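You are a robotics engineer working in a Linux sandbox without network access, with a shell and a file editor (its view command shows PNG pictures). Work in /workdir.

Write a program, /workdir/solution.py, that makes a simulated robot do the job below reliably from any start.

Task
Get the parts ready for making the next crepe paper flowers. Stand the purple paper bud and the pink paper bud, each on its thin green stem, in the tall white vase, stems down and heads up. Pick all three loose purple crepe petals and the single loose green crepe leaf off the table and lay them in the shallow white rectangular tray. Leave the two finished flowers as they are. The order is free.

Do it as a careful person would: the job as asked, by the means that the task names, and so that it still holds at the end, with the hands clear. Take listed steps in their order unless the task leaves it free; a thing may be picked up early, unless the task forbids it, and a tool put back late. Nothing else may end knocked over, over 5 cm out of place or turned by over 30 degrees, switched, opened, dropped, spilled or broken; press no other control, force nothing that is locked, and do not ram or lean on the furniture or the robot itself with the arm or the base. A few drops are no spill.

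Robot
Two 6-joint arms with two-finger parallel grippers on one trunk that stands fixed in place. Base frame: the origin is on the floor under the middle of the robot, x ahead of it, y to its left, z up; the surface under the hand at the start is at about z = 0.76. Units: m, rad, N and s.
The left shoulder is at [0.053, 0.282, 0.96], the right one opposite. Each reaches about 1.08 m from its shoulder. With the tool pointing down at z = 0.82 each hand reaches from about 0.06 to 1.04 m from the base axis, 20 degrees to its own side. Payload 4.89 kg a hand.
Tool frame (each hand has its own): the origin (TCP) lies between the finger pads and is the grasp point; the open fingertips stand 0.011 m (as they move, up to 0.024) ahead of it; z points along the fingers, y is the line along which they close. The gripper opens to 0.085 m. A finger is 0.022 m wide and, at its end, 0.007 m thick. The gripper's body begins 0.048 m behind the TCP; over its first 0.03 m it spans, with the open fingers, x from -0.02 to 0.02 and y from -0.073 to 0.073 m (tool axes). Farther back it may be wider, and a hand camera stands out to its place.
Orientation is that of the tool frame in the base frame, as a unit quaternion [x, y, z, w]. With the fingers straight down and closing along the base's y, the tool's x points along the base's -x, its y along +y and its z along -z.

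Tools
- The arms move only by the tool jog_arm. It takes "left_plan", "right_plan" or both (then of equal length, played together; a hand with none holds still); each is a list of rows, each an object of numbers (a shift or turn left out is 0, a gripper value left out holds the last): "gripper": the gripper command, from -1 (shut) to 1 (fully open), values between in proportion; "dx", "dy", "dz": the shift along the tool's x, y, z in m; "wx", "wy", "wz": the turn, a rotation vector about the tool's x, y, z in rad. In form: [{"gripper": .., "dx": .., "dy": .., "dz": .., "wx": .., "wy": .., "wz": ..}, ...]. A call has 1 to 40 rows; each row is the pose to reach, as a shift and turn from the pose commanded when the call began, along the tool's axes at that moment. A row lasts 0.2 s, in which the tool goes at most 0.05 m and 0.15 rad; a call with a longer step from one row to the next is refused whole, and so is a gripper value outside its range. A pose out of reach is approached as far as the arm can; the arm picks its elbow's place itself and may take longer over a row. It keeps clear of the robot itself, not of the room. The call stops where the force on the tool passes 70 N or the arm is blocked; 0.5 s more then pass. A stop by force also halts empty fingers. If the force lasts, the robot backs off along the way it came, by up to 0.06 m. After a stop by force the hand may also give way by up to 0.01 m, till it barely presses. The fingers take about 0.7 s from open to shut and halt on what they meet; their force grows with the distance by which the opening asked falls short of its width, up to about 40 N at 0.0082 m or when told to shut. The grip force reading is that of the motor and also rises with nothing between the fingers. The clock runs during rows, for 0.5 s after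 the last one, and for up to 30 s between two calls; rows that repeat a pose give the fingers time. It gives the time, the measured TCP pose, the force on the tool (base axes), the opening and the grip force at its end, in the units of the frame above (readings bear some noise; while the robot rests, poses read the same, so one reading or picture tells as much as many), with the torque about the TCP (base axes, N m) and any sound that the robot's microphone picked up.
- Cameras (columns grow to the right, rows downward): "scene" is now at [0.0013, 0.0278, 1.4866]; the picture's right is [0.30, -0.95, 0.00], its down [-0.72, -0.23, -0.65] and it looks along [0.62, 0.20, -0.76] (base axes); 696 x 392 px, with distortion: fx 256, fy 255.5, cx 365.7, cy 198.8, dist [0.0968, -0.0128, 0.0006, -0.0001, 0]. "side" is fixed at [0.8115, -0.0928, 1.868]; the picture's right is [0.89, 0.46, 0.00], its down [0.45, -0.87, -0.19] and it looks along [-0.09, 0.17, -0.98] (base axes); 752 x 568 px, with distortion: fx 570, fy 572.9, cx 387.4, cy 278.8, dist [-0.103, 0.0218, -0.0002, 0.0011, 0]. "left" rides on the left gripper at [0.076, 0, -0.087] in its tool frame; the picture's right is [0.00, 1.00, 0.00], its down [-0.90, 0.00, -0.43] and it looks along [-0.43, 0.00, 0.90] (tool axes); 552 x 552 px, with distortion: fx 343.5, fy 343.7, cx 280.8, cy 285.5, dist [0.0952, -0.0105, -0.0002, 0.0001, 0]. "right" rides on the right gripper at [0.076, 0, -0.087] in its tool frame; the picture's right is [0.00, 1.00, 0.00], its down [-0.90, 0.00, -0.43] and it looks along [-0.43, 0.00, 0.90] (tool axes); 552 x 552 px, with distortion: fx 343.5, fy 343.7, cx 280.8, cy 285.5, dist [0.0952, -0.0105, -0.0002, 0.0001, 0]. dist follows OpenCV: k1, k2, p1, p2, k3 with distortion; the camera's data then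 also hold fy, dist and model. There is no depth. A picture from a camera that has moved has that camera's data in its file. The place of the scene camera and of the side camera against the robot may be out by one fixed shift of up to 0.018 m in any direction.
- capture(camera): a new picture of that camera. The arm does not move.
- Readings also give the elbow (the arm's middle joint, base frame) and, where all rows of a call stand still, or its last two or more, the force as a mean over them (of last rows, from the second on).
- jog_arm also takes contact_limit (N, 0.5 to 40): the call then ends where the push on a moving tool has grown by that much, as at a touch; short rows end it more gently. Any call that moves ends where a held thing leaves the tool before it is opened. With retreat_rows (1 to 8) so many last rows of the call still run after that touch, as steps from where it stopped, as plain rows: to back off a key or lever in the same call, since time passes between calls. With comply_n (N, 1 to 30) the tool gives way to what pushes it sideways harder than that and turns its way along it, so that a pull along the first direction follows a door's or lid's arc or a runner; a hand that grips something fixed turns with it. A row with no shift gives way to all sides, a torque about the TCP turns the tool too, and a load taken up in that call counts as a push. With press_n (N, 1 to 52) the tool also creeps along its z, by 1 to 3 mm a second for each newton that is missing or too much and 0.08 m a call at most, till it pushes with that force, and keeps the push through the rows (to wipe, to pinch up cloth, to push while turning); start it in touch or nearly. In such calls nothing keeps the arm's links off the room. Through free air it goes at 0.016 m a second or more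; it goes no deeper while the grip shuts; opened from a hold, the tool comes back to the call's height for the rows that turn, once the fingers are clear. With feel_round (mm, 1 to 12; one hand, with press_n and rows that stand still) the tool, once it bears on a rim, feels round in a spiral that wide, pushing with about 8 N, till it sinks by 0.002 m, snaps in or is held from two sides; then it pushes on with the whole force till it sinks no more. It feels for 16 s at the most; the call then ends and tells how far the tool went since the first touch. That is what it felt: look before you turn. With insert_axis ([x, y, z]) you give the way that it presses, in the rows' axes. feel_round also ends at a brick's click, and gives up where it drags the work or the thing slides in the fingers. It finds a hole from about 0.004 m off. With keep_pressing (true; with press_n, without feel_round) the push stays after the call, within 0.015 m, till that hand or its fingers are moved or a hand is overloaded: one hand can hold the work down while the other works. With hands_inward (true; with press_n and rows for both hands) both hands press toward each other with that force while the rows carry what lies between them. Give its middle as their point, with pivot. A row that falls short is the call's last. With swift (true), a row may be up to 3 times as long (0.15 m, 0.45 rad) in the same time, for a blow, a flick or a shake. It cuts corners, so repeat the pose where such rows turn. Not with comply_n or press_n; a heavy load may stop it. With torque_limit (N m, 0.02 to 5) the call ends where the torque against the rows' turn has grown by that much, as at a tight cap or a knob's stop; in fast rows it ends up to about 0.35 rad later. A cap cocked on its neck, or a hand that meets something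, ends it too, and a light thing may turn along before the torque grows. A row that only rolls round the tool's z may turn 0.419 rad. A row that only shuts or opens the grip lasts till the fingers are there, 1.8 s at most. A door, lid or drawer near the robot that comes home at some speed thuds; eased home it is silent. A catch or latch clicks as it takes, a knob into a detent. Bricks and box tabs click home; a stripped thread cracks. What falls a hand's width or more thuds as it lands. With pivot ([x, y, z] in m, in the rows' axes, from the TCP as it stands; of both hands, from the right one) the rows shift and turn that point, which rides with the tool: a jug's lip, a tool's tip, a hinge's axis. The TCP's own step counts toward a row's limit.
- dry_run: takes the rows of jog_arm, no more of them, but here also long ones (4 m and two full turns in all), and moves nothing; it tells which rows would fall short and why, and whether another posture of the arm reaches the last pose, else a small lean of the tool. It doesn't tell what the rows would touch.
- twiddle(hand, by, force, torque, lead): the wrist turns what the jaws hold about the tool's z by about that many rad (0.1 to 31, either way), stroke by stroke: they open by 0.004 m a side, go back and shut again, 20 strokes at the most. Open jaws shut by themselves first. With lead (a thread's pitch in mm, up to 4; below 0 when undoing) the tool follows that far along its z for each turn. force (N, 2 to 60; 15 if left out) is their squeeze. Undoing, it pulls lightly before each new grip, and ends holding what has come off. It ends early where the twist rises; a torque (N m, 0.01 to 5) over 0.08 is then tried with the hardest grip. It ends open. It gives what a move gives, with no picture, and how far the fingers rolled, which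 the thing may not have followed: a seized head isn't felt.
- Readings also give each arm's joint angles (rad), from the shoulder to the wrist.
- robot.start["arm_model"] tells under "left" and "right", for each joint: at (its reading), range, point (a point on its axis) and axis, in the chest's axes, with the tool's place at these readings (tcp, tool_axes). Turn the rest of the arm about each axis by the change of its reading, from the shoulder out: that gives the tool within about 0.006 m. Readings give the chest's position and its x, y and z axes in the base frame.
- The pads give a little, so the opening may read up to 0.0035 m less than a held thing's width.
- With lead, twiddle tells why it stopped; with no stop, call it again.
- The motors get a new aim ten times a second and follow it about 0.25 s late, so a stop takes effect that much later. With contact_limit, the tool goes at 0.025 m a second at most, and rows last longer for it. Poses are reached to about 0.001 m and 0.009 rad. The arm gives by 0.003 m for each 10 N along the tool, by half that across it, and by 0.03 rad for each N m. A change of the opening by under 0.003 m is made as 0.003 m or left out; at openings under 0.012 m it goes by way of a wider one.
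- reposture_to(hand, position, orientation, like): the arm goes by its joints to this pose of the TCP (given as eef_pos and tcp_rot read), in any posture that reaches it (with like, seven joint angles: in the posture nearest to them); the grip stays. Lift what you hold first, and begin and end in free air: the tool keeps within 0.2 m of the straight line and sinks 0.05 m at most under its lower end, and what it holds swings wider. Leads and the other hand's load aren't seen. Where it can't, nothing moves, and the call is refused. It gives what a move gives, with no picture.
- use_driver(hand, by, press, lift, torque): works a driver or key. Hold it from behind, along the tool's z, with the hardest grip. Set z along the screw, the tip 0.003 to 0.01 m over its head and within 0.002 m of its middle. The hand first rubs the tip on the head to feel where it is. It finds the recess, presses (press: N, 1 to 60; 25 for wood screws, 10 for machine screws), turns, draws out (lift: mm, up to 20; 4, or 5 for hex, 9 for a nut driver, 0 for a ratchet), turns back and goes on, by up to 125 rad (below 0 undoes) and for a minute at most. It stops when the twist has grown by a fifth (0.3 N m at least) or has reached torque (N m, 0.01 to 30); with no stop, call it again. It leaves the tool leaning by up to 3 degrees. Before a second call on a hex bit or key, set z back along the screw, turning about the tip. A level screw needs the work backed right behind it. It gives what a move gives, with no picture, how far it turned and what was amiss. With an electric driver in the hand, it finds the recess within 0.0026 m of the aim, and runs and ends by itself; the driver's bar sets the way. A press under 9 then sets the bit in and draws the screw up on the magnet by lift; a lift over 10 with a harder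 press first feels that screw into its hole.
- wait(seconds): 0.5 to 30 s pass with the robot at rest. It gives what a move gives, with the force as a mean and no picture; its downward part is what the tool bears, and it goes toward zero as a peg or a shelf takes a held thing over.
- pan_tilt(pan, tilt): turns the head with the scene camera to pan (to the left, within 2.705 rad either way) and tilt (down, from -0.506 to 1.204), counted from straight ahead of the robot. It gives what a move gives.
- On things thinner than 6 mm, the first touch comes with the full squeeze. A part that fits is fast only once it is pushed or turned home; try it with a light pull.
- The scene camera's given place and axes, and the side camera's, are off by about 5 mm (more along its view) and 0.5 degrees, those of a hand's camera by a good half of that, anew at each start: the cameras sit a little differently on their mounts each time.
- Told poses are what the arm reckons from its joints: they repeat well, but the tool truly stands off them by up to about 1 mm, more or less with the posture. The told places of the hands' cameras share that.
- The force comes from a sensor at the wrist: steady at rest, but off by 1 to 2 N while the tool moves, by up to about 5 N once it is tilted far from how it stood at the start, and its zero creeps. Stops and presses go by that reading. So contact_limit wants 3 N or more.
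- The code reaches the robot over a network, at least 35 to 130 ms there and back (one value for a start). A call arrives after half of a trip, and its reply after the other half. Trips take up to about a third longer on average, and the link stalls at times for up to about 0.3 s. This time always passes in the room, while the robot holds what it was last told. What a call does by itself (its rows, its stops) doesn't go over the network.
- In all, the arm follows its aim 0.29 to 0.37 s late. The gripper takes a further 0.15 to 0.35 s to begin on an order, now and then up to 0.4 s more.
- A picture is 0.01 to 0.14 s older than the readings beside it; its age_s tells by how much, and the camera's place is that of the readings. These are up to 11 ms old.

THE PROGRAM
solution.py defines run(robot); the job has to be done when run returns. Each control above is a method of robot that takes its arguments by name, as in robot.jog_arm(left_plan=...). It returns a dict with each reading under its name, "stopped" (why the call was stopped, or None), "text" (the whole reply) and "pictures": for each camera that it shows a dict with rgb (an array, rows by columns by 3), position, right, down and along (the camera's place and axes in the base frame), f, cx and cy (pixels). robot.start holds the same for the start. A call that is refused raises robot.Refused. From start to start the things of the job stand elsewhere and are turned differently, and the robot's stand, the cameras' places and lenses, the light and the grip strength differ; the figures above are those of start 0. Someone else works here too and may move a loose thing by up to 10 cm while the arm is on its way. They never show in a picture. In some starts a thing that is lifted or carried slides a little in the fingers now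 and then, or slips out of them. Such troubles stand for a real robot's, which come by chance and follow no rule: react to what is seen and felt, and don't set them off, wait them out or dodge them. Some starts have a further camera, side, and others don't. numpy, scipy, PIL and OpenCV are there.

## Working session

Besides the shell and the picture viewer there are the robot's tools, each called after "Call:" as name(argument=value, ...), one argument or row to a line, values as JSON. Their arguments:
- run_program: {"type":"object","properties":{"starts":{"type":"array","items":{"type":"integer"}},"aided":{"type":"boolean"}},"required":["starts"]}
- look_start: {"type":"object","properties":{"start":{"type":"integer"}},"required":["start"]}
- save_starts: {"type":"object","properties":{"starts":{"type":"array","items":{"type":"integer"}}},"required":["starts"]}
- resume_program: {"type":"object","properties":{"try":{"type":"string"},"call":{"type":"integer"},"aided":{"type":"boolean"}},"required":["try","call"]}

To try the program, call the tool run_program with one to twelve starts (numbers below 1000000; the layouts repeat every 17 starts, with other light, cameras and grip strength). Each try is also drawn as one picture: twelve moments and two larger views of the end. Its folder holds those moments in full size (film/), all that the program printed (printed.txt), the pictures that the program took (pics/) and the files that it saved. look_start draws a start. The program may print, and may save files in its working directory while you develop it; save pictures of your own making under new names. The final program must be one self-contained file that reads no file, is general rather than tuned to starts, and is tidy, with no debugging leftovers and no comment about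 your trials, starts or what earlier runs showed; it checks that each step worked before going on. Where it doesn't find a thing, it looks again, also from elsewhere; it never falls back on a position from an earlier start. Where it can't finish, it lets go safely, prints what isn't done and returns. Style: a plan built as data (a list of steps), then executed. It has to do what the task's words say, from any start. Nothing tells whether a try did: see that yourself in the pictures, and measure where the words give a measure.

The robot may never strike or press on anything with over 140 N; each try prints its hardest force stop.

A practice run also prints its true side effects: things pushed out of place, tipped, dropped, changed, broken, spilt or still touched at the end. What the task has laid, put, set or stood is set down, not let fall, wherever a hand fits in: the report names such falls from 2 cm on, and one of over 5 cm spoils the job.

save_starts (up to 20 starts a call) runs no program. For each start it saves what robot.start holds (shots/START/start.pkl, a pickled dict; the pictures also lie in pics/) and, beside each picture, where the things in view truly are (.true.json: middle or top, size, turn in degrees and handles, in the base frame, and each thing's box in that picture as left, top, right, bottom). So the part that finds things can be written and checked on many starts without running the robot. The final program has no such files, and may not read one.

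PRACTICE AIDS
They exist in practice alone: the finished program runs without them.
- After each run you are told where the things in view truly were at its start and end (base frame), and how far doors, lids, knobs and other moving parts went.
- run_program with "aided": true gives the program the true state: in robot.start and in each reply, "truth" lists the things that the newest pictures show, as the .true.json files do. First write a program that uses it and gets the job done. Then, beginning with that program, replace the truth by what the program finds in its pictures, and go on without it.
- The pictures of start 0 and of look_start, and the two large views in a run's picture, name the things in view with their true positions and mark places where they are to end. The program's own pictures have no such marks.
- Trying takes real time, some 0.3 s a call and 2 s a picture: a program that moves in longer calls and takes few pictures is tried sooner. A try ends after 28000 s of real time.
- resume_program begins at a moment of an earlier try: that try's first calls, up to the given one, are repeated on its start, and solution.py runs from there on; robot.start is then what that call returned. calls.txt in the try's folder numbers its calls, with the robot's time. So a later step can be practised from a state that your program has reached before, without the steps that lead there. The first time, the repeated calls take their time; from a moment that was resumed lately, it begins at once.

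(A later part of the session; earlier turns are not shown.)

```bash
cd /workdir && cat build.sh && wc -l src/*.py dev/*.py && cat src/a_head.py
```

```text
#!/bin/bash
cd /workdir
cat src/a_head.py src/b_see.py src/c_move.py src/d_job.py > dev/sol.py
if [ "$1" = final ]; then cp dev/sol.py solution.py; else cat dev/sol.py dev/log.py $1 > solution.py; fi
   220 src/a_head.py
   372 src/b_see.py
   228 src/c_move.py
   576 src/d_job.py
    17 dev/data.py
    12 dev/e1.py
    40 dev/e2.py
    28 dev/e3.py
    39 dev/e4.py
     9 dev/e5.py
     9 dev/ed.py
    67 dev/log.py
     8 dev/m.py
    25 dev/rp.py
  1396 dev/sol.py
    26 dev/t_clut.py
    10 dev/t_hand.py
    31 dev/t_plan.py
    21 dev/t_see.py
    18 dev/vis.py
    34 dev/xlib.py
  3186 total
"""Lay the loose crepe petals and the leaf in the tray, and stand both paper buds in the vase.

Paper pieces are taken by their edges and only arched, so that they spring flat again. A piece
that lies too near to something else is first slid clear under the fingertips. A bud is picked
up by its stem, passed to the other hand, which holds it just below the head, and lowered into
the vase. Everything is found with the two hand cameras, and looked at again just before use.

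Units are m and rad, in the robot's base frame. A pose is a 4 x 4 matrix.
"""
from collections import Counter, namedtuple
from itertools import product

import cv2
import numpy as np
from scipy.ndimage import map_coordinates
from scipy.spatial.distance import cdist
from scipy.spatial.transform import Rotation

Step = namedtuple("Step", "action thing")

PREPARATION = [
    Step("true_up_camera", "left"),
    Step("true_up_camera", "right"),
]
PLAN = [
    Step("lay_in_tray", "leaf"),
    Step("lay_in_tray", "petal"),
    Step("lay_in_tray", "petal"),
    Step("lay_in_tray", "petal"),
    Step("stand_in_vase", "purple bud"),
    Step("stand_in_vase", "pink bud"),
]
TRIES_PER_STEP, ROUNDS, LOOKS = 4, 3, 5

# The table and the things on it. Heights count from the table top.
TABLE = 0.76
FLAT_HEIGHT, CLUTTER_HEIGHT = 0.022, 0.075
SHELF_FRONT, SHELF_BOTTOM = 0.92, 1.32
VASE_HEIGHTS = np.array([0.0, 0.02, 0.06, 0.10, 0.12, 0.14, 0.16, 0.175, 0.19])
VASE_RADII = np.array([0.035, 0.039, 0.043, 0.047, 0.0465, 0.041, 0.034, 0.030, 0.031])
VASE_MOUTH, VASE_FLOOR, VASE_HEIGHT = 0.026, 0.007, 0.19
TRAY_HALF = np.array([0.085, 0.0625])
TRAY_FLOOR, TRAY_HEIGHT = 0.004, 0.022
STEM_LENGTH, HEAD_MIDDLE, BUD_LENGTH = 0.19, 0.2155, 0.247
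STEM_RADIUS, HEAD_RADIUS = 0.0022, 0.0125
MOVED_AT_MOST = 0.12

# A paper piece: its colour and size, the jaw opening that arches it without a crease, and its
# places in the tray: each a shift along the tray, and the turns against the tray that fit there.
Paper = namedtuple("Paper", "colour length width area arch shifts turns")
PAPERS = {
    "petal": Paper("purple", 0.088, 0.047, 0.0027, 0.031, (-0.034, 0.034, 0.0), (1.57, 1.3, 1.84, 1.0, 2.14)),
    "leaf": Paper("green", 0.160, 0.038, 0.0040, 0.022, (0.0,), (0.56, -0.56)),
}
BUDS = {"purple bud": "purple", "pink bud": "pink"}

# The hands.
HANDS = ("left", "right")
OTHER = {"left": "right", "right": "left"}
SIDE = {"left": 1, "right": -1}
WIDE, AROUND_STEM, OFF_STEM, FINGERS_TOGETHER = 0.085, 0.018, 0.013, 0.014
FINGER_REACH, FINGER_HALF, FINGER_THICKNESS = 0.024, 0.011, 0.007
CAMERA_IN_TOOL = np.array([0.076, 0.0, -0.087])
APPROACH = 0.105
LIGHT_TOUCH = 3

# The spots on the table that the hands look at to find things, the last ones only if need be.
SURVEY = [("left", 0.50, 0.2), ("right", 0.50, -0.3), ("left", 0.85, 0.15), ("right", 0.85, -0.3)]
SEARCH = [("left", 0.72, -0.05), ("left", 0.95, -0.05), ("left", 0.70, 0.42),
          ("right", 0.42, -0.05), ("right", 0.92, -0.1), ("right", 0.65, -0.55)]

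UP = np.array([0.0, 0.0, 1.0])


class Failed(Exception):
    """A step did not work; the message tells what was seen or felt."""


# ---------------------------------------------------------------- geometry

def norm(v):
    return np.linalg.norm(v, axis=-1)


def unit(v):
    v = np.asarray(v, float)
    return v / np.maximum(norm(v), 1e-9)[..., None]


def dot(a, b):
    return np.sum(a * b, axis=-1)


def level(v):
    """The horizontal part of a vector."""
    return v * np.array([1.0, 1.0, 0.0])


def span(v):
    """The horizontal length of a vector."""
    return norm(level(v))


def angle_between(a, b):
    return np.arccos(np.clip(dot(a, b), -1, 1))


def heading(angle):
    return np.stack([np.cos(angle), np.sin(angle), np.zeros_like(angle)], axis=-1)


def bearing(v):
    return np.arctan2(v[..., 1], v[..., 0])


def compass(count):
    """So many bearings, evenly all round."""
    return np.arange(count) * 2 * np.pi / count


def at_height(point, z):
    return level(point) + z * UP


def turned(v, axis, angle):
    return Rotation.from_rotvec(unit(axis) * angle).apply(v)


def either_way(*values):
    """The values with both signs, in the order given."""
    return [sign * v for v in values for sign in ((1, -1) if v else (1,))]


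def grid(*axes):
    return np.stack(np.meshgrid(*axes, indexing="ij"), axis=-1).reshape(-1, len(axes))


def steps(reach, step):
    count = int(round(reach / step))
    return np.arange(-count, count + 1) * step


def pose(point, x, z):
    """The pose at a point with this z axis and its x axis as near as can be to the given one."""
    point, x, z = np.broadcast_arrays(point, x, unit(z))
    x = unit(x - z * dot(x, z)[..., None])
    matrix = np.zeros(z.shape[:-1] + (4, 4))
    matrix[..., :3, :] = np.stack([x, np.cross(z, x), z, point], axis=-1)
    matrix[..., 3, 3] = 1.0
    return matrix


def origin(matrix):
    return matrix[..., :3, 3]


def shifted(matrix, shift):
    moved = matrix.copy()
    moved[..., :3, 3] += shift
    return moved


def backed_off(matrix, distance):
    """A tool pose, drawn back along the fingers."""
    return shifted(matrix, -distance * matrix[..., :3, 2])


def placed(matrix, points):
    """Points given in the frame of a pose (or of many), in the base frame."""
    return points @ np.swapaxes(matrix[..., :3, :3], -1, -2) + origin(matrix)[..., None, :]


def between(start, goal, pace, via=(), long_way=False):
    """Poses that lead from one pose to another, in steps that fit the rows of a move."""
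    corners = np.array([origin(start), *via, origin(goal)])
    lengths = np.concatenate([[0.0], np.cumsum(norm(np.diff(corners, axis=0)))])
    change = start[:3, :3].T @ goal[:3, :3]
    swing = unit(np.cross(UP, change[:, 2])) * angle_between(UP, change[:, 2])
    roll = bearing(Rotation.from_rotvec(-swing).apply(change[:, 0]))
    roll -= long_way * np.sign(roll) * 2 * np.pi
    count = int(max(lengths[-1] / pace, np.hypot(norm(swing), roll) / 0.13)) + 1
    parts = np.arange(1, count + 1) / count
    turns = Rotation.from_rotvec(np.outer(parts, swing)) * Rotation.from_rotvec(np.outer(parts * roll, UP))
    axes = start[:3, :3] @ turns.as_matrix()
    points = np.stack([np.interp(parts * lengths[-1], lengths, c) for c in corners.T], axis=-1)
    return pose(points, axes[..., 0], axes[..., 2])


def balls(points, radius):
    """Points with a radius added as their fourth number."""
    return np.concatenate([points, np.broadcast_to(radius, points.shape[:-1])[..., None]], axis=-1)


def balls_in(matrix, spheres):
    """Balls given in the frame of a pose (or of many), in the base frame."""
    return balls(placed(matrix, spheres[:, :3]), spheres[:, 3])


def apart(spheres, others):
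    """How far each ball stays from the nearest of the others."""
    gaps = (cdist(spheres[..., :3].reshape(-1, 3), others[:, :3]) - others[:, 3]).min(axis=1)
    return gaps.reshape(spheres.shape[:-1]) - spheres[..., 3]


def past_corner(aside, above):
    """The distance from an upright body, given how far a point is beside it and above it."""
    return np.where(np.minimum(aside, above) > 0, np.hypot(aside, above), np.maximum(aside, above))


def cheapest(costs, room, need):
    """The index of the cheapest choice that has the room it needs; spare room counts as a gain."""
    costs = np.where(room >= need, costs - 60 * np.minimum(room, need + 0.012), np.inf)
    return int(np.argmin(costs)) if np.isfinite(costs).any() else None


def finger_reach(opening):
    """How far the fingertips stand ahead of the grasp point."""
    return FINGER_REACH - 0.013 * (opening / WIDE) ** 3
```

```bash
cd /workdir && cat src/b_see.py
```

```text
# ---------------------------------------------------------------- seeing

Tray = namedtuple("Tray", "middle yaw")
Piece = namedtuple("Piece", "middle axis length width outline")
Bud = namedtuple("Bud", "end axis")


def on_bud(bud, along):
    """The point of a bud that lies so far from the free end of its stem."""
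    return bud.end + np.multiply.outer(along, bud.axis)


def bud_in(matrix, bud):
    """A bud given in the frame of a pose, in the base frame."""
    return Bud(placed(matrix, bud.end)[0], matrix[:3, :3] @ bud.axis)


class Picture:
    """A picture of a hand camera, sorted by colour, with the camera's geometry."""

    def __init__(self, data, opening, in_the_way):
        self.eye = np.array(data["position"], float)
        self.axes = np.array([data["right"], data["down"], data["along"]], float)
        self.focal = np.array([data["f"], data.get("fy", data["f"])], float)
        self.centre = np.array([data["cx"], data["cy"]], float)
        self.dist = np.array(data.get("dist", np.zeros(5)), float)
        rgb = cv2.GaussianBlur(np.asarray(data["rgb"], np.float32) / 255, (0, 0), 0.7)
        hue, saturation, value = cv2.split(cv2.cvtColor(rgb, cv2.COLOR_RGB2HSV))
        chroma = saturation * value
        self.masks = {
            "purple": (hue > 255) & (hue < 314) & (saturation < 0.7) & (chroma > 0.2),
            "pink": (hue > 322) & (saturation > 0.5) & (chroma > 0.25),
            "green": (hue > 62) & (hue < 135) & (saturation > 0.3) & (chroma > 0.13),
            "white": (saturation < 0.25) & (value > 0.62),
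            "coloured": (saturation > 0.36) & (value > 0.2) & ((hue < 150) | (hue > 250)),
        }
        self.grey = rgb.min(axis=2)
        self.neutral = ((saturation < 0.3) & (value > 0.3)).astype(np.float32)
        self.seen = ~self._own_hand(opening)
        self.clear = self.seen & ~self.behind(in_the_way)

    def _own_hand(self, opening):
        """The pixels that the camera's own gripper covers."""
        half, tip = opening / 2, finger_reach(opening)
        pad = grid([-0.012, 0.012], [half - 0.001, half + 0.009], [tip + 0.002, tip - 0.04])
        link = np.vstack([grid([-0.018, 0.018], [half - 0.001, half + 0.027], [tip - 0.036]),
                          grid([-0.02, 0.02], [min(half, 0.03) - 0.001, 0.075], [-0.052])])
        palm = grid([-0.02, 0.02], [0.0, 0.075], [-0.052])
        tool_to_camera = np.array([[0, 1, 0], [-0.903, 0, -0.43], [-0.43, 0, 0.903]])
        mask = np.zeros(self.grey.shape, np.uint8)
        for part, side in product((pad, link, palm), (1, -1)):
            local = (part * [1, side, 1] - CAMERA_IN_TOOL) @ tool_to_camera.T
            corners = local[:, :2] / local[:, 2:] * self.focal + self.centre
            cv2.fillConvexPoly(mask, cv2.convexHull(corners.astype(np.int32)), 1)
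        return cv2.dilate(mask, np.ones((15, 15), np.uint8)) > 0

    def project(self, points):
        """The pixels of points (far outside the picture if out of view), and their depths."""
        local = (points - self.eye) @ self.axes.T
        depth = local[..., 2]
        xy = local[..., :2] / np.maximum(depth, 1e-3)[..., None]
        r2 = np.minimum(dot(xy, xy), 2.5)[..., None]
        return xy * (1 + self.dist[0] * r2 + self.dist[1] * r2 ** 2) * self.focal + self.centre, depth

    def lift(self, pixels, point, normal=UP):
        """Where the rays of pixels meet the plane through a point."""
        bent = (np.asarray(pixels, float) - self.centre) / self.focal
        xy = bent
        for _ in range(6):
            r2 = dot(xy, xy)[..., None]
            xy = bent / (1 + self.dist[0] * r2 + self.dist[1] * r2 ** 2)
        rays = xy @ self.axes[:2] + self.axes[2]
        return self.eye + rays * (((point - self.eye) @ normal) / (rays @ normal))[..., None]

    def sample(self, image, points):
        """The values of an image at the places of points; 0 outside the picture."""
        pixels, _ = self.project(points)
        return map_coordinates(np.asarray(image, np.float32), [pixels[..., 1], pixels[..., 0]], order=1)

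    def outlines(self, mask):
        contours, _ = cv2.findContours(mask.astype(np.uint8), cv2.RETR_EXTERNAL, cv2.CHAIN_APPROX_NONE)
        return [c[:, 0].astype(float) for c in contours if len(c) >= 12]

    def behind(self, spheres):
        """The pixels that balls cover."""
        mask = np.zeros(self.grey.shape, np.uint8)
        for pixel, depth, radius in zip(*self.project(spheres[:, :3]), spheres[:, 3]):
            if depth > 1.2 * radius:
                size = 1.2 * radius / depth * self.focal[0] + 2
                cv2.circle(mask, (int(pixel[0]), int(pixel[1])), int(size), 1, -1)
        return mask > 0

    def covered_by(self, loops, grow=0):
        """The pixels inside the hull of each set of points."""
        mask = np.zeros(self.grey.shape, np.uint8)
        for loop in loops:
            pixels, depth = self.project(loop)
            if depth.min() > 0.02:
                cv2.fillConvexPoly(mask, cv2.convexHull(np.rint(pixels).astype(np.int32)), 1)
        return cv2.dilate(mask, np.ones((2 * grow + 1,) * 2, np.uint8)) > 0


def shape_of(outline, normal=UP):
    """Area, centroid and long axis of a closed outline that lies in a plane."""
    first = unit(np.cross(normal, np.eye(3)[np.argmin(np.abs(normal))]))
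    basis = np.array([first, np.cross(normal, first)])
    m = cv2.moments(((outline - outline[0]) @ basis.T * 1000).astype(np.float32))
    area = max(m["m00"], 1e-6)
    angle = 0.5 * np.arctan2(2 * m["mu11"], m["mu20"] - m["mu02"])
    centroid = outline[0] + np.array([m["m10"], m["m01"]]) @ basis / area / 1000
    return area * 1e-6, centroid, np.array([np.cos(angle), np.sin(angle)]) @ basis


def find_pieces(picture, kind):
    """The loose petals or leaves that a picture shows whole."""
    paper, found = PAPERS[kind], []
    for pixels in picture.outlines(picture.masks[paper.colour] & picture.seen):
        outline = picture.lift(pixels, (TABLE + 0.002) * UP)
        area, centroid, axis = shape_of(outline)
        along, across = (outline - centroid) @ axis, (outline - centroid) @ np.cross(UP, axis)
        length, width = np.ptp(along), np.ptp(across)
        if not (0.85 < length / paper.length < 1.15 and 0.6 < width / paper.width < 1.3
                and 0.6 < area / paper.area < 1.3 and area > 0.5 * length * width):
            continue
        halo = outline + 0.006 * unit(outline - centroid)
        if picture.sample(picture.seen, halo).min() < 0.5 or picture.sample(picture.masks["pink"], halo).mean() > 0.2:
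            continue
        middle = at_height(centroid + axis * (along.max() + along.min()) / 2, TABLE)
        found.append(Piece(middle, axis, length, width, outline))
    return found


def find_buds(picture, kind, point, normal):
    """The buds of this kind in a plane, the clearest first: a head of its colour on a green line."""
    green = cv2.GaussianBlur(picture.masks["green"].astype(np.float32), (0, 0), 1.0)
    stem = np.linspace(0.03, HEAD_MIDDLE - 0.005, 40)
    angles, offsets = grid(np.add.outer([0, np.pi], steps(0.5, 0.006)).ravel(), steps(0.004, 0.001)).T
    found = []
    for pixels in picture.outlines(picture.masks[BUDS[kind]] & picture.seen):
        outline = picture.lift(pixels, point, normal)
        area, head, long_axis = shape_of(outline, normal)
        if not (0.0005 < area < 0.0019 and 0.04 < np.ptp(outline @ long_axis) < 0.075 and picture.project(head)[1] > 0):
            continue
        down = np.outer(np.cos(angles), long_axis) + np.outer(np.sin(angles), np.cross(normal, long_axis))
        aside = np.cross(normal, down)[:, None]
        lines = head + offsets[:, None, None] * aside + stem[:, None] * down[:, None]
        flanks = picture.sample(green, lines + 0.008 * aside) + picture.sample(green, lines - 0.008 * aside)
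        shown = np.maximum(picture.sample(picture.seen, lines).sum(axis=1), 0.5 * len(stem))
        scores = (picture.sample(green, lines) - 0.6 * flanks).sum(axis=1) / shown
        k = np.argmax(scores)
        if scores[k] > 0.4:
            found.append((scores[k], Bud(head + offsets[k] * aside[k, 0] + HEAD_MIDDLE * down[k], -down[k])))
    return [bud for _, bud in sorted(found, key=lambda pair: -pair[0])]


def find_lying_buds(picture, kind):
    """The buds of this kind that rest on the table, on the head and on the end of the stem."""
    found = []
    for bud in find_buds(picture, kind, (TABLE + 0.009) * UP, UP):
        end, head = picture.project(on_bud(bud, [0.0, HEAD_MIDDLE]))[0]
        end, head = picture.lift(end, (TABLE + STEM_RADIUS) * UP), picture.lift(head, (TABLE + 0.011) * UP)
        found.append(Bud(head - HEAD_MIDDLE * unit(head - end), unit(head - end)))
    return found


def find_loose(picture, kind):
    return find_pieces(picture, kind) if kind in PAPERS else find_lying_buds(picture, kind)


def outline_of(thing):
    """Points round a piece, or along a bud."""
    return thing.outline if isinstance(thing, Piece) else on_bud(thing, np.linspace(0, BUD_LENGTH, 9))


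def middle_of(thing):
    return thing.middle if isinstance(thing, Piece) else on_bud(thing, BUD_LENGTH / 2)


def find_held_piece(picture, kind, tool):
    """How far along the tool's x the middle of the piece between the fingers lies; None if none is there."""
    paper = PAPERS[kind]
    along = steps(0.12, 0.002)
    strip = placed(tool, grid(along, steps(0.006, 0.003), [FINGER_REACH - 0.002]))
    covered = picture.sample(picture.masks[paper.colour], strip).reshape(len(along), -1).max(axis=1) > 0.5
    covered |= np.abs(along) <= 0.022
    ahead, behind = along[~covered & (along > 0)], along[~covered & (along < 0)]
    front, back = ahead.min(initial=0.12), behind.max(initial=-0.12)
    if front - back < 0.8 * paper.length or back > -0.026:
        return None
    return (front + back) / 2 if front - back < 1.2 * paper.length else 0.0


def find_head(pictures, kind, vase):
    """Where the head of a bud stands over the vase's mouth, counted from its foot; two pictures must agree."""
    places = grid(steps(0.045, 0.003), steps(0.045, 0.003), VASE_FLOOR + HEAD_MIDDLE + steps(0.009, 0.003))
    points = vase + places[:, None] + np.outer(steps(0.012, 0.006), UP)
    cover = np.sort([p.sample(p.masks[BUDS[kind]], points).mean(axis=1) for p in pictures], axis=0)[-2]
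    return places[cover > 0.9 * cover.max()].mean(axis=0) if cover.max() > 0.55 else None


def vase_rings(middle, count=24):
    """Circles round the vase at the heights of its profile."""
    ring = heading(np.linspace(0, 2 * np.pi, count, endpoint=False))
    return middle + VASE_HEIGHTS[:, None, None] * UP + VASE_RADII[:, None, None] * ring


def vase_edge(picture, places):
    """Points on the vase with outward directions, and which of them lie on its outline."""
    points = vase_rings(np.zeros(3)).reshape(-1, 3) + at_height(places, TABLE)[:, None]
    outward = unit(level(vase_rings(np.zeros(3)).reshape(-1, 3)))
    rays = points - picture.eye
    on_outline = np.ones(points.shape[:2], bool)
    for height, radius in zip(VASE_HEIGHTS, VASE_RADII):
        crossing = picture.eye + rays * ((TABLE + height - picture.eye[2]) / rays[..., 2])[..., None]
        on_outline &= span(crossing - places[:, None]) > radius - 0.0008
    return points, outward, on_outline


def tray_rim(tray, inset=0.0):
    """Points along the tray's rim, and their outward directions."""
    sides = np.linspace(-0.8, 0.8, 12)
    local = np.vstack([grid([-1, 1], sides), grid(sides, [-1, 1])])
    outward = np.where(np.abs(local) == 1, local, 0.0)
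    basis = np.stack([heading(tray.yaw), heading(tray.yaw + np.pi / 2)], axis=-2)
    middle = at_height(tray.middle, TABLE + TRAY_HEIGHT)[..., None, :]
    return middle + (local * TRAY_HALF - inset * outward) @ basis, outward @ basis


def tray_edge(picture, places):
    points, outward = tray_rim(Tray(places, places[:, 2]))
    return points, outward, np.ones(points.shape[:2], bool)


def edge_match(pictures, edge, places, band):
    """How well white meets dark along a thing's outline at each place, and how much of it shows."""
    total, shown = np.zeros(len(places)), np.zeros(len(places))
    for picture in pictures:
        points, outward, on_outline = edge(picture, places)
        inner, outer = points - band * outward, points + band * outward
        weight = on_outline * picture.sample(picture.clear, outer) / on_outline.sum(axis=1, keepdims=True)
        step = picture.sample(picture.grey, inner) - picture.sample(picture.grey, outer)
        total += (weight * np.tanh(step / 0.15) * picture.sample(picture.neutral, inner)).sum(axis=1)
        shown += weight.sum(axis=1)
    return total / (shown + 0.15), shown


def fit_edge(pictures, edge, places, turn_step):
    """The best of the places (x, y, yaw) for a white thing, refined; None if none fits."""
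    if not len(places):
        return None
    scores, _ = edge_match(pictures, edge, places, 0.007)
    best, best_score = None, 0.45
    for _ in range(3):
        place = places[np.argmax(scores)]
        scores[span(places - place) < 0.04] = -1
        for step, band in ((0.003, 0.004), (0.001, 0.0025)):
            turns = steps(3, 1) * step * turn_step if turn_step else [0.0]
            near = place + grid(steps(3 * step, step), steps(3 * step, step), turns)
            fine, _ = edge_match(pictures, edge, near, band)
            place = near[np.argmax(fine)]
        if fine.max() > best_score:
            best, best_score = place, fine.max()
    return best


def where_shown(pictures, places, offsets, mask_of):
    """The places at which a mask holds at these offsets, in most of the pictures that show them."""
    points = at_height(places, TABLE)[:, None] + offsets
    hits = sum(p.sample(mask_of(p) & p.clear, points).sum(axis=1) for p in pictures)
    shown = sum(p.sample(p.clear, points).sum(axis=1) for p in pictures)
    return places[(shown > 0.15 * len(offsets)) & (hits > 0.6 * shown)]


def search_area(near):
    """Places a centimetre apart: round a point, or all over the reachable part of the table."""
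    if near is None:
        return grid(np.arange(0.25, 1.12, 0.01), np.arange(-0.75, 0.65, 0.01), [0.0])
    return level(near) + grid(steps(MOVED_AT_MOST, 0.01), steps(MOVED_AT_MOST, 0.01), [0.0])


def find_vase(pictures, near=None):
    """The middle of the vase's foot."""
    body = vase_rings(np.zeros(3), 6)[[1, 3, 5]].reshape(-1, 3) * [0.85, 0.85, 1]
    places = where_shown(pictures, search_area(near), body, lambda p: (p.neutral > 0) & (p.grey > 0.42))
    place = fit_edge(pictures, vase_edge, places, 0)
    return None if place is None else at_height(place, TABLE)


def find_tray(pictures, near=None):
    floor = grid(steps(0.04, 0.02), steps(0.04, 0.02), [TRAY_HEIGHT])
    places = where_shown(pictures, search_area(near), floor,
                         lambda p: p.masks["white"] | p.masks["purple"] | p.masks["green"])
    places = where_shown(pictures, places, floor * [1.2, 1.2, 1],
                         lambda p: cv2.dilate(p.masks["white"].astype(np.uint8), np.ones((41, 41))) > 0)
    turned_places = (places[:, None] + np.outer(np.arange(0, np.pi, np.pi / 20), UP)).reshape(-1, 3)
    place = fit_edge(pictures, tray_edge, turned_places, 10)
    return None if place is None else Tray(at_height(place, TABLE), place[2])



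def in_tray(tray, points, inset=0.0):
    """Which points lie within the tray's rim."""
    local = (points - tray.middle) @ heading(tray.yaw + np.array([0, np.pi / 2])).T
    return np.all(np.abs(local) < TRAY_HALF - inset, axis=-1)


class Clutter:
    """What a picture from above shows round a thing: flat things, and bulky ones such as the flowers."""

    def __init__(self, picture, tray, own_outline=None):
        self.picture = picture
        things = picture.masks["coloured"] | picture.masks["white"]
        if own_outline is not None:
            things &= ~picture.covered_by([own_outline], 3)
        flat = picture.covered_by([tray_rim(tray, -0.012)[0]] + [p.outline for p in find_pieces(picture, "leaf")], 3)
        flat |= picture.masks["purple"]
        bulky = cv2.morphologyEx((things & ~flat).astype(np.uint8), cv2.MORPH_OPEN, np.ones((13, 13), np.uint8))
        bulky = (cv2.dilate(bulky, np.ones((25, 25), np.uint8)) > 0) & things & ~flat
        self.layers = [(cv2.distanceTransform((~mask).astype(np.uint8), cv2.DIST_L2, 5), height)
                       for mask, height in ((things, FLAT_HEIGHT), (bulky, CLUTTER_HEIGHT))]

    def room(self, spheres):
        """How far each ball stays from these things."""
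        centres, gaps = spheres[..., :3], []
        pixels, depth = self.picture.project(centres)
        for distances, height in self.layers:
            aside = map_coordinates(distances, [pixels[..., 1], pixels[..., 0]], order=1, mode="nearest")
            gaps.append(past_corner(aside * depth / self.picture.focal[0], centres[..., 2] - TABLE - height))
        return np.min(gaps, axis=0) - spheres[..., 3]


class Scene:
    """What is known of the table: the vase, the buds in it, the tray and the loose things."""

    def __init__(self):
        self.vase = self.tray = None
        self.heads, self.loose = {}, {}

    def read(self, pictures):
        """Find everything anew. What more pictures show comes first."""
        self.vase, self.tray = find_vase(pictures), find_tray(pictures)
        for kind in (*PAPERS, *BUDS):
            sightings = [thing for picture in pictures for thing in find_loose(picture, kind)]
            middles = np.array([middle_of(thing) for thing in sightings]).reshape(-1, 3)
            same = cdist(middles, middles) < 0.03
            self.loose[kind] = [sightings[k] for k in np.argsort(-same.sum(axis=1), kind="stable")
                                if not same[k, :k].any() and not self.is_laid(sightings[k])]

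    def is_laid(self, thing):
        return isinstance(thing, Piece) and self.tray is not None and in_tray(self.tray, thing.outline).mean() > 0.9

    def follow_vase(self, picture):
        """Keep track of the vase, if a picture shows most of it."""
        found = None if self.vase is None else find_vase([picture], self.vase)
        if found is not None and edge_match([picture], vase_edge, found[None], 0.004)[1][0] > 0.6:
            self.vase = found

    def room(self, spheres, slack=0.0):
        """How far each ball stays from the shelf, the vase and its buds. Slack allows for a vase that was moved."""
        centres = spheres[..., :3]
        gaps = [np.maximum(SHELF_FRONT - centres[..., 0], SHELF_BOTTOM - centres[..., 2])]
        height = centres[..., 2] - TABLE
        above = height - (VASE_FLOOR + BUD_LENGTH if slack and self.heads else VASE_HEIGHT)
        if self.vase is None:
            gaps.append(above)
        else:
            aside = span(centres - self.vase) - np.interp(height, VASE_HEIGHTS, VASE_RADII) - slack
            gaps.append(past_corner(aside, above))
            gaps += [norm(centres - self.vase - head) - 0.025 for head in self.heads.values()]
        return np.min(gaps, axis=0) - spheres[..., 3]
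```

```bash
cd /workdir && cat src/c_move.py
```

```text
# ---------------------------------------------------------------- moving

# What a hand holds, and how: for a bud, the bud in the tool frame; for a piece, its shift along x.
Load = namedtuple("Load", "kind grip")


def hand_balls(opening):
    """Balls that cover a gripper and its camera, in the tool frame."""
    half, tip = opening / 2, finger_reach(opening)
    pad = balls(grid([-0.006, 0.006], [half + 0.003], tip - np.array([0.006, 0.016, 0.026])), 0.006)
    links = [[0, half + 0.012, tip - 0.044, 0.016], [0, half / 2 + 0.031, -0.044, 0.018],
             [0, half / 4 + 0.043, -0.067, 0.021], [0, 0.015, -0.068, 0.022]]
    body = [[0, 0, -0.095, 0.034], [-0.036, 0, -0.097, 0.027], [0.045, 0, -0.1, 0.025], [0.078, 0, -0.095, 0.028]]
    shaft = balls(grid([0.0], [0.0], [-0.125, -0.155, -0.19]), 0.042)
    finger = np.vstack([pad, links])
    return np.vstack([finger, finger * [1, -1, 1, 1], body, shaft])


def load_balls(load):
    """Balls that cover what a hand holds, in the tool frame."""
    if load is None:
        return np.zeros((0, 4))
    if load.kind in PAPERS:
        along = load.grip + np.linspace(-0.42, 0.42, 7) * PAPERS[load.kind].length
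        return balls(grid(along, [0.0], [FINGER_REACH - 0.004]), 0.017)
    return np.vstack([balls(on_bud(load.grip, np.arange(0, STEM_LENGTH, 0.015)), STEM_RADIUS),
                      balls(on_bud(load.grip, HEAD_MIDDLE + steps(0.018, 0.018)), HEAD_RADIUS)])


class Arm:
    """The links of one arm, elbow up, with their lengths taken from the robot's own model."""

    def __init__(self, model, chest):
        points, normal = np.array(model["point"]) + chest, np.array(model["axis"][1])
        pointing = np.array(model["tool_axes"][2])
        self.base = at_height(points[0], points[1, 2])
        self.offsets = (points - self.base) @ normal
        flat = points - np.outer(self.offsets, normal)
        self.upper, self.fore = norm(flat[3] - flat[1]), norm(flat[4] - flat[3])
        self.wrist = (points[6] - points[5]) @ unit(np.cross(pointing, normal))
        self.tool = (np.array(model["tcp"]) + chest - points[5]) @ pointing

    def links(self, poses):
        """Balls that cover the forearm and wrist at tool poses, and which poses are well within reach."""
        pointing = poses[:, :3, 2]
        hub = origin(poses) - self.tool * pointing
        out = span(hub - self.base)
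        swing = bearing(hub - self.base) - np.arcsin(np.clip(self.offsets[5] / out, -1, 1))
        ahead, normal = heading(swing), heading(swing + np.pi / 2)
        link = unit(np.cross(pointing, normal))
        wrist = hub - self.wrist * link
        far, high = dot(wrist - self.base, ahead), wrist[:, 2] - self.base[2]
        cosine = (far ** 2 + high ** 2 - self.upper ** 2 - self.fore ** 2) / (2 * self.upper * self.fore)
        bend = np.arccos(np.clip(cosine, -1, 1))
        lean = np.arctan2(far, high) - np.arctan2(self.fore * np.sin(bend), self.upper + self.fore * np.cos(bend))
        droop = np.arctan2(dot(link, ahead), link[:, 2])
        reached = ((bend > 0.28) & (bend < 2.6) & (droop > -0.3) & (droop < 2.15) & (out > 0.27)
                   & (lean + bend + np.pi / 2 - droop < 4.45) & (np.abs(dot(pointing, normal)) < 0.9)
                   & (dot(poses[:, :3, 0], link) < 0.982))
        elbow = self.base + self.upper * (np.sin(lean)[:, None] * ahead + np.cos(lean)[:, None] * UP)
        fore_end = wrist + (self.offsets[4] - self.offsets[5]) * normal
        forearm = [elbow + part * (fore_end - elbow) for part in np.linspace(0, 1, 6)]
        return balls(np.stack([hub, wrist, (wrist + fore_end) / 2, *forearm], axis=1), 0.062), reached


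class Rig:
    """The two arms with their cameras: moves that are checked before and after."""

    def __init__(self, robot, scene):
        self.robot, self.scene, self.reading = robot, scene, robot.start
        chest = np.array(robot.start["chest position"])
        self.arms = {hand: Arm(robot.start["arm_model"][hand], chest) for hand in HANDS}
        self.loads = dict.fromkeys(HANDS)
        self.camera_errors = {hand: np.zeros(3) for hand in HANDS}

    def pose(self, hand):
        axes = Rotation.from_quat(self.reading[hand + "_tcp_rot"]).as_matrix()
        return pose(np.array(self.reading[hand + "_eef_pos"]), axes[:, 0], axes[:, 2])

    def is_at(self, hand, goal):
        off = np.abs(self.pose(hand) - goal)
        return origin(off).max() < 0.004 and off.max() < 0.02

    def opening(self, hand):
        return self.reading[hand + "_finger_gap"]

    def body(self, hand, poses, opening=None):
        """Balls that cover an arm, its hand and its load at each pose, and which poses are within reach."""
        opening = self.opening(hand) if opening is None else opening
        local = np.vstack([hand_balls(opening), load_balls(self.loads[hand])])
        links, reached = self.arms[hand].links(poses)
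        return np.concatenate([balls_in(poses, local), links], axis=1), reached

    def body_now(self, hand):
        return self.body(hand, self.pose(hand)[None])[0][0]

    def room(self, hand, poses, opening=None, clutter=None, slack=0.0, alone=False):
        """How far an arm stays from everything else at each pose; -1 where it is out of reach."""
        spheres, reached = self.body(hand, poses, opening)
        gaps = self.scene.room(spheres, slack)
        if slack:
            gaps[spheres[..., 2] - spheres[..., 3] < TABLE + CLUTTER_HEIGHT] = -1
        if clutter is not None:
            gaps = np.minimum(gaps, clutter.room(spheres))
        if not alone:
            gaps = np.minimum(gaps, apart(spheres, self.body_now(OTHER[hand])))
        return np.where(reached, gaps.min(axis=1), -1)

    def room_to_approach(self, hand, poses, opening=None, clutter=None):
        """The least room on the way to each pose, along the fingers."""
        return np.min([self.room(hand, backed_off(poses, part * APPROACH), opening, clutter, alone=True)
                       for part in (0, 0.3, 0.6, 1)], axis=0)

    def twist(self, hand, poses):
        """How far each pose has the camera turned from the side of the arm's own base."""
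        return angle_between(poses[:, :3, 0], unit(level(self.arms[hand].base - origin(poses))))

    def see(self, hand):
        tool, load = self.pose(hand), load_balls(self.loads[hand])
        data = dict(self.robot.capture(camera=hand)["pictures"][hand])
        data["position"] = data["position"] + tool[:3, :3] @ self.camera_errors[hand]
        in_the_way = np.vstack([self.body_now(OTHER[hand]), balls_in(tool, load)])
        return Picture(data, self.opening(hand), in_the_way)

    def jog(self, hand, rows, **options):
        self.reading = self.robot.jog_arm(**{hand + "_plan": rows}, **options)
        return self.reading["stopped"]

    def follow(self, hand, poses, opening=None, **options):
        """Lead a hand through poses. Returns why the robot stopped early, if it did."""
        jaws = {} if opening is None else {"gripper": 2 * opening / WIDE - 1}
        for first in range(0, len(poses), 22):
            local = np.linalg.inv(self.pose(hand)) @ poses[first:first + 22]
            numbers = np.hstack([origin(local), Rotation.from_matrix(local[:, :3, :3]).as_rotvec()])
            rows = [dict(zip(("dx", "dy", "dz", "wx", "wy", "wz"), row), **jaws) for row in numbers.tolist()]
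            if self.jog(hand, rows, **options):
                return self.reading["stopped"]
        return None

    def pass_through(self, hand, poses, opening=None, **options):
        stopped = self.follow(hand, poses, opening, **options)
        if stopped or norm(origin(self.pose(hand)) - origin(poses[-1])) > 0.012:
            raise Failed(f"the {hand} hand did not get to its place ({stopped or 'it fell short'})")

    def move(self, hand, goal, opening=None, pace=0.025, **options):
        """Go straight to a pose."""
        self.pass_through(hand, between(self.pose(hand), goal, pace), opening, **options)

    def feel(self, hand, goal):
        """Go slowly toward a pose, up to a light touch. Returns how far is left to go."""
        self.follow(hand, between(self.pose(hand), goal, 0.0045), contact_limit=LIGHT_TOUCH)
        return norm(origin(self.pose(hand)) - origin(goal))

    def set_jaws(self, hand, opening, stages=1, **options):
        widths = np.linspace(min(self.opening(hand), WIDE), opening, stages + 1)[1:]
        self.jog(hand, [{"gripper": 2 * width / WIDE - 1} for width in widths.tolist()], **options)

    def way_out(self, hand, start, height, opening):
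        """A pose in free air, at least so high, that a short straight move from a pose leads to."""
        rise = max(height - start[2, 3], 0.0) * UP
        aside = np.vstack([np.zeros(3)] + [far * heading(compass(8)) for far in (0.06, 0.12, 0.18)])
        ends = shifted(np.repeat(start[None], len(aside), axis=0), rise + aside)
        need = min(self.room(hand, start[None], opening)[0], 0.02) - 0.004
        for end in ends[self.room(hand, ends, opening, slack=0.1) > 0.02]:
            if self.room(hand, between(start, end, 0.02), opening).min() >= need:
                return end
        return None

    def routes(self, hand, goal, opening):
        """Ways to a pose that may be free, each as three legs: out, across and in."""
        start, pace = self.pose(hand), 0.035 if self.loads[hand] else 0.045
        for height in TABLE + np.array([0.12, 0.24, 0.32, 0.42, 0.5]):
            first, last = (self.way_out(hand, end, height, opening) for end in (start, goal))
            if first is None or last is None:
                continue
            halfway = (origin(first) + origin(last)) / 2
            vias = [()] + [[halfway + far * way] for far in (0.1, 0.2) for way in heading(compass(6))]
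            for via, long_way in product(vias, (False, True)):
                across = between(first, last, pace, via, long_way)
                yield between(start, first, pace), across, between(last, goal, pace)

    def travel(self, hand, goal, opening=None):
        """Go to a pose by the shortest free way. A load is not carried over the vase's mouth."""
        widest = max(self.opening(hand), opening or 0.0)
        if self.is_at(hand, goal) and opening is None:
            return
        routes = sorted(self.routes(hand, goal, widest), key=lambda legs: sum(map(len, legs)))
        for legs in routes:
            across = legs[1]
            if self.room(hand, across, widest, slack=0.1).min() < 0.018:
                continue
            if self.loads[hand] and self.scene.vase is not None:
                from_vase = span(origin(across) - self.scene.vase)
                if from_vase.min() < min(0.12, from_vase[0], from_vase[-1]) - 0.01:
                    continue
            for leg in legs:
                if len(leg) > 1 or not self.is_at(hand, leg[0]):
                    self.pass_through(hand, leg, opening)
            return
        raise Failed(f"the {hand} hand has no free way")

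    def park(self, hand):
        self.travel(hand, pose([0.42, 0.5 * SIDE[hand], TABLE + 0.46], [-1.0, 0.0, 0.0], -UP))

    def look(self, hand, targets, sights, distance, rolls=(0.0,)):
        """Take a picture of points, along a line of sight that is free, within reach and near to the first."""
        middle = (targets.min(axis=0) + targets.max(axis=0)) / 2
        sights, rolls = np.repeat(sights, len(rolls), axis=0), np.tile(rolls, len(sights))
        eyes = middle - distance * sights
        poses = (pose(eyes, unit(level(self.arms[hand].base - middle)) - UP, sights)
                 @ pose(np.zeros(3), heading(rolls), 0.17 * heading(rolls) + UP))
        poses = shifted(poses, -poses[:, :3, :3] @ CAMERA_IN_TOOL)
        eyes = eyes[:, None, None]
        rays = balls(eyes + np.linspace(0.4, 0.96, 24)[:, None, None] * (targets - eyes), 0.006)
        blocked = np.minimum(self.scene.room(rays), apart(rays, self.body_now(OTHER[hand]))).min(axis=1) < 0
        costs = 5 * angle_between(sights, sights[0]) + 0.3 * np.abs(rolls) + 20 * blocked.mean(axis=1)
        opening = None if self.loads[hand] else WIDE
        k = cheapest(costs, self.room(hand, poses, opening), 0.025)
        if k is None:
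            raise Failed(f"the {hand} hand has no place to look from")
        self.travel(hand, poses[k], opening)
        return self.see(hand)

    def look_down(self, hand, targets, distance, rolls=(0.0,)):
        tilted = [np.tan(tilt) * heading(compass(8)) - UP for tilt in (0.12, 0.24, 0.36, 0.5)]
        return self.look(hand, targets, unit(np.vstack([-UP, *tilted])), distance, rolls)
```

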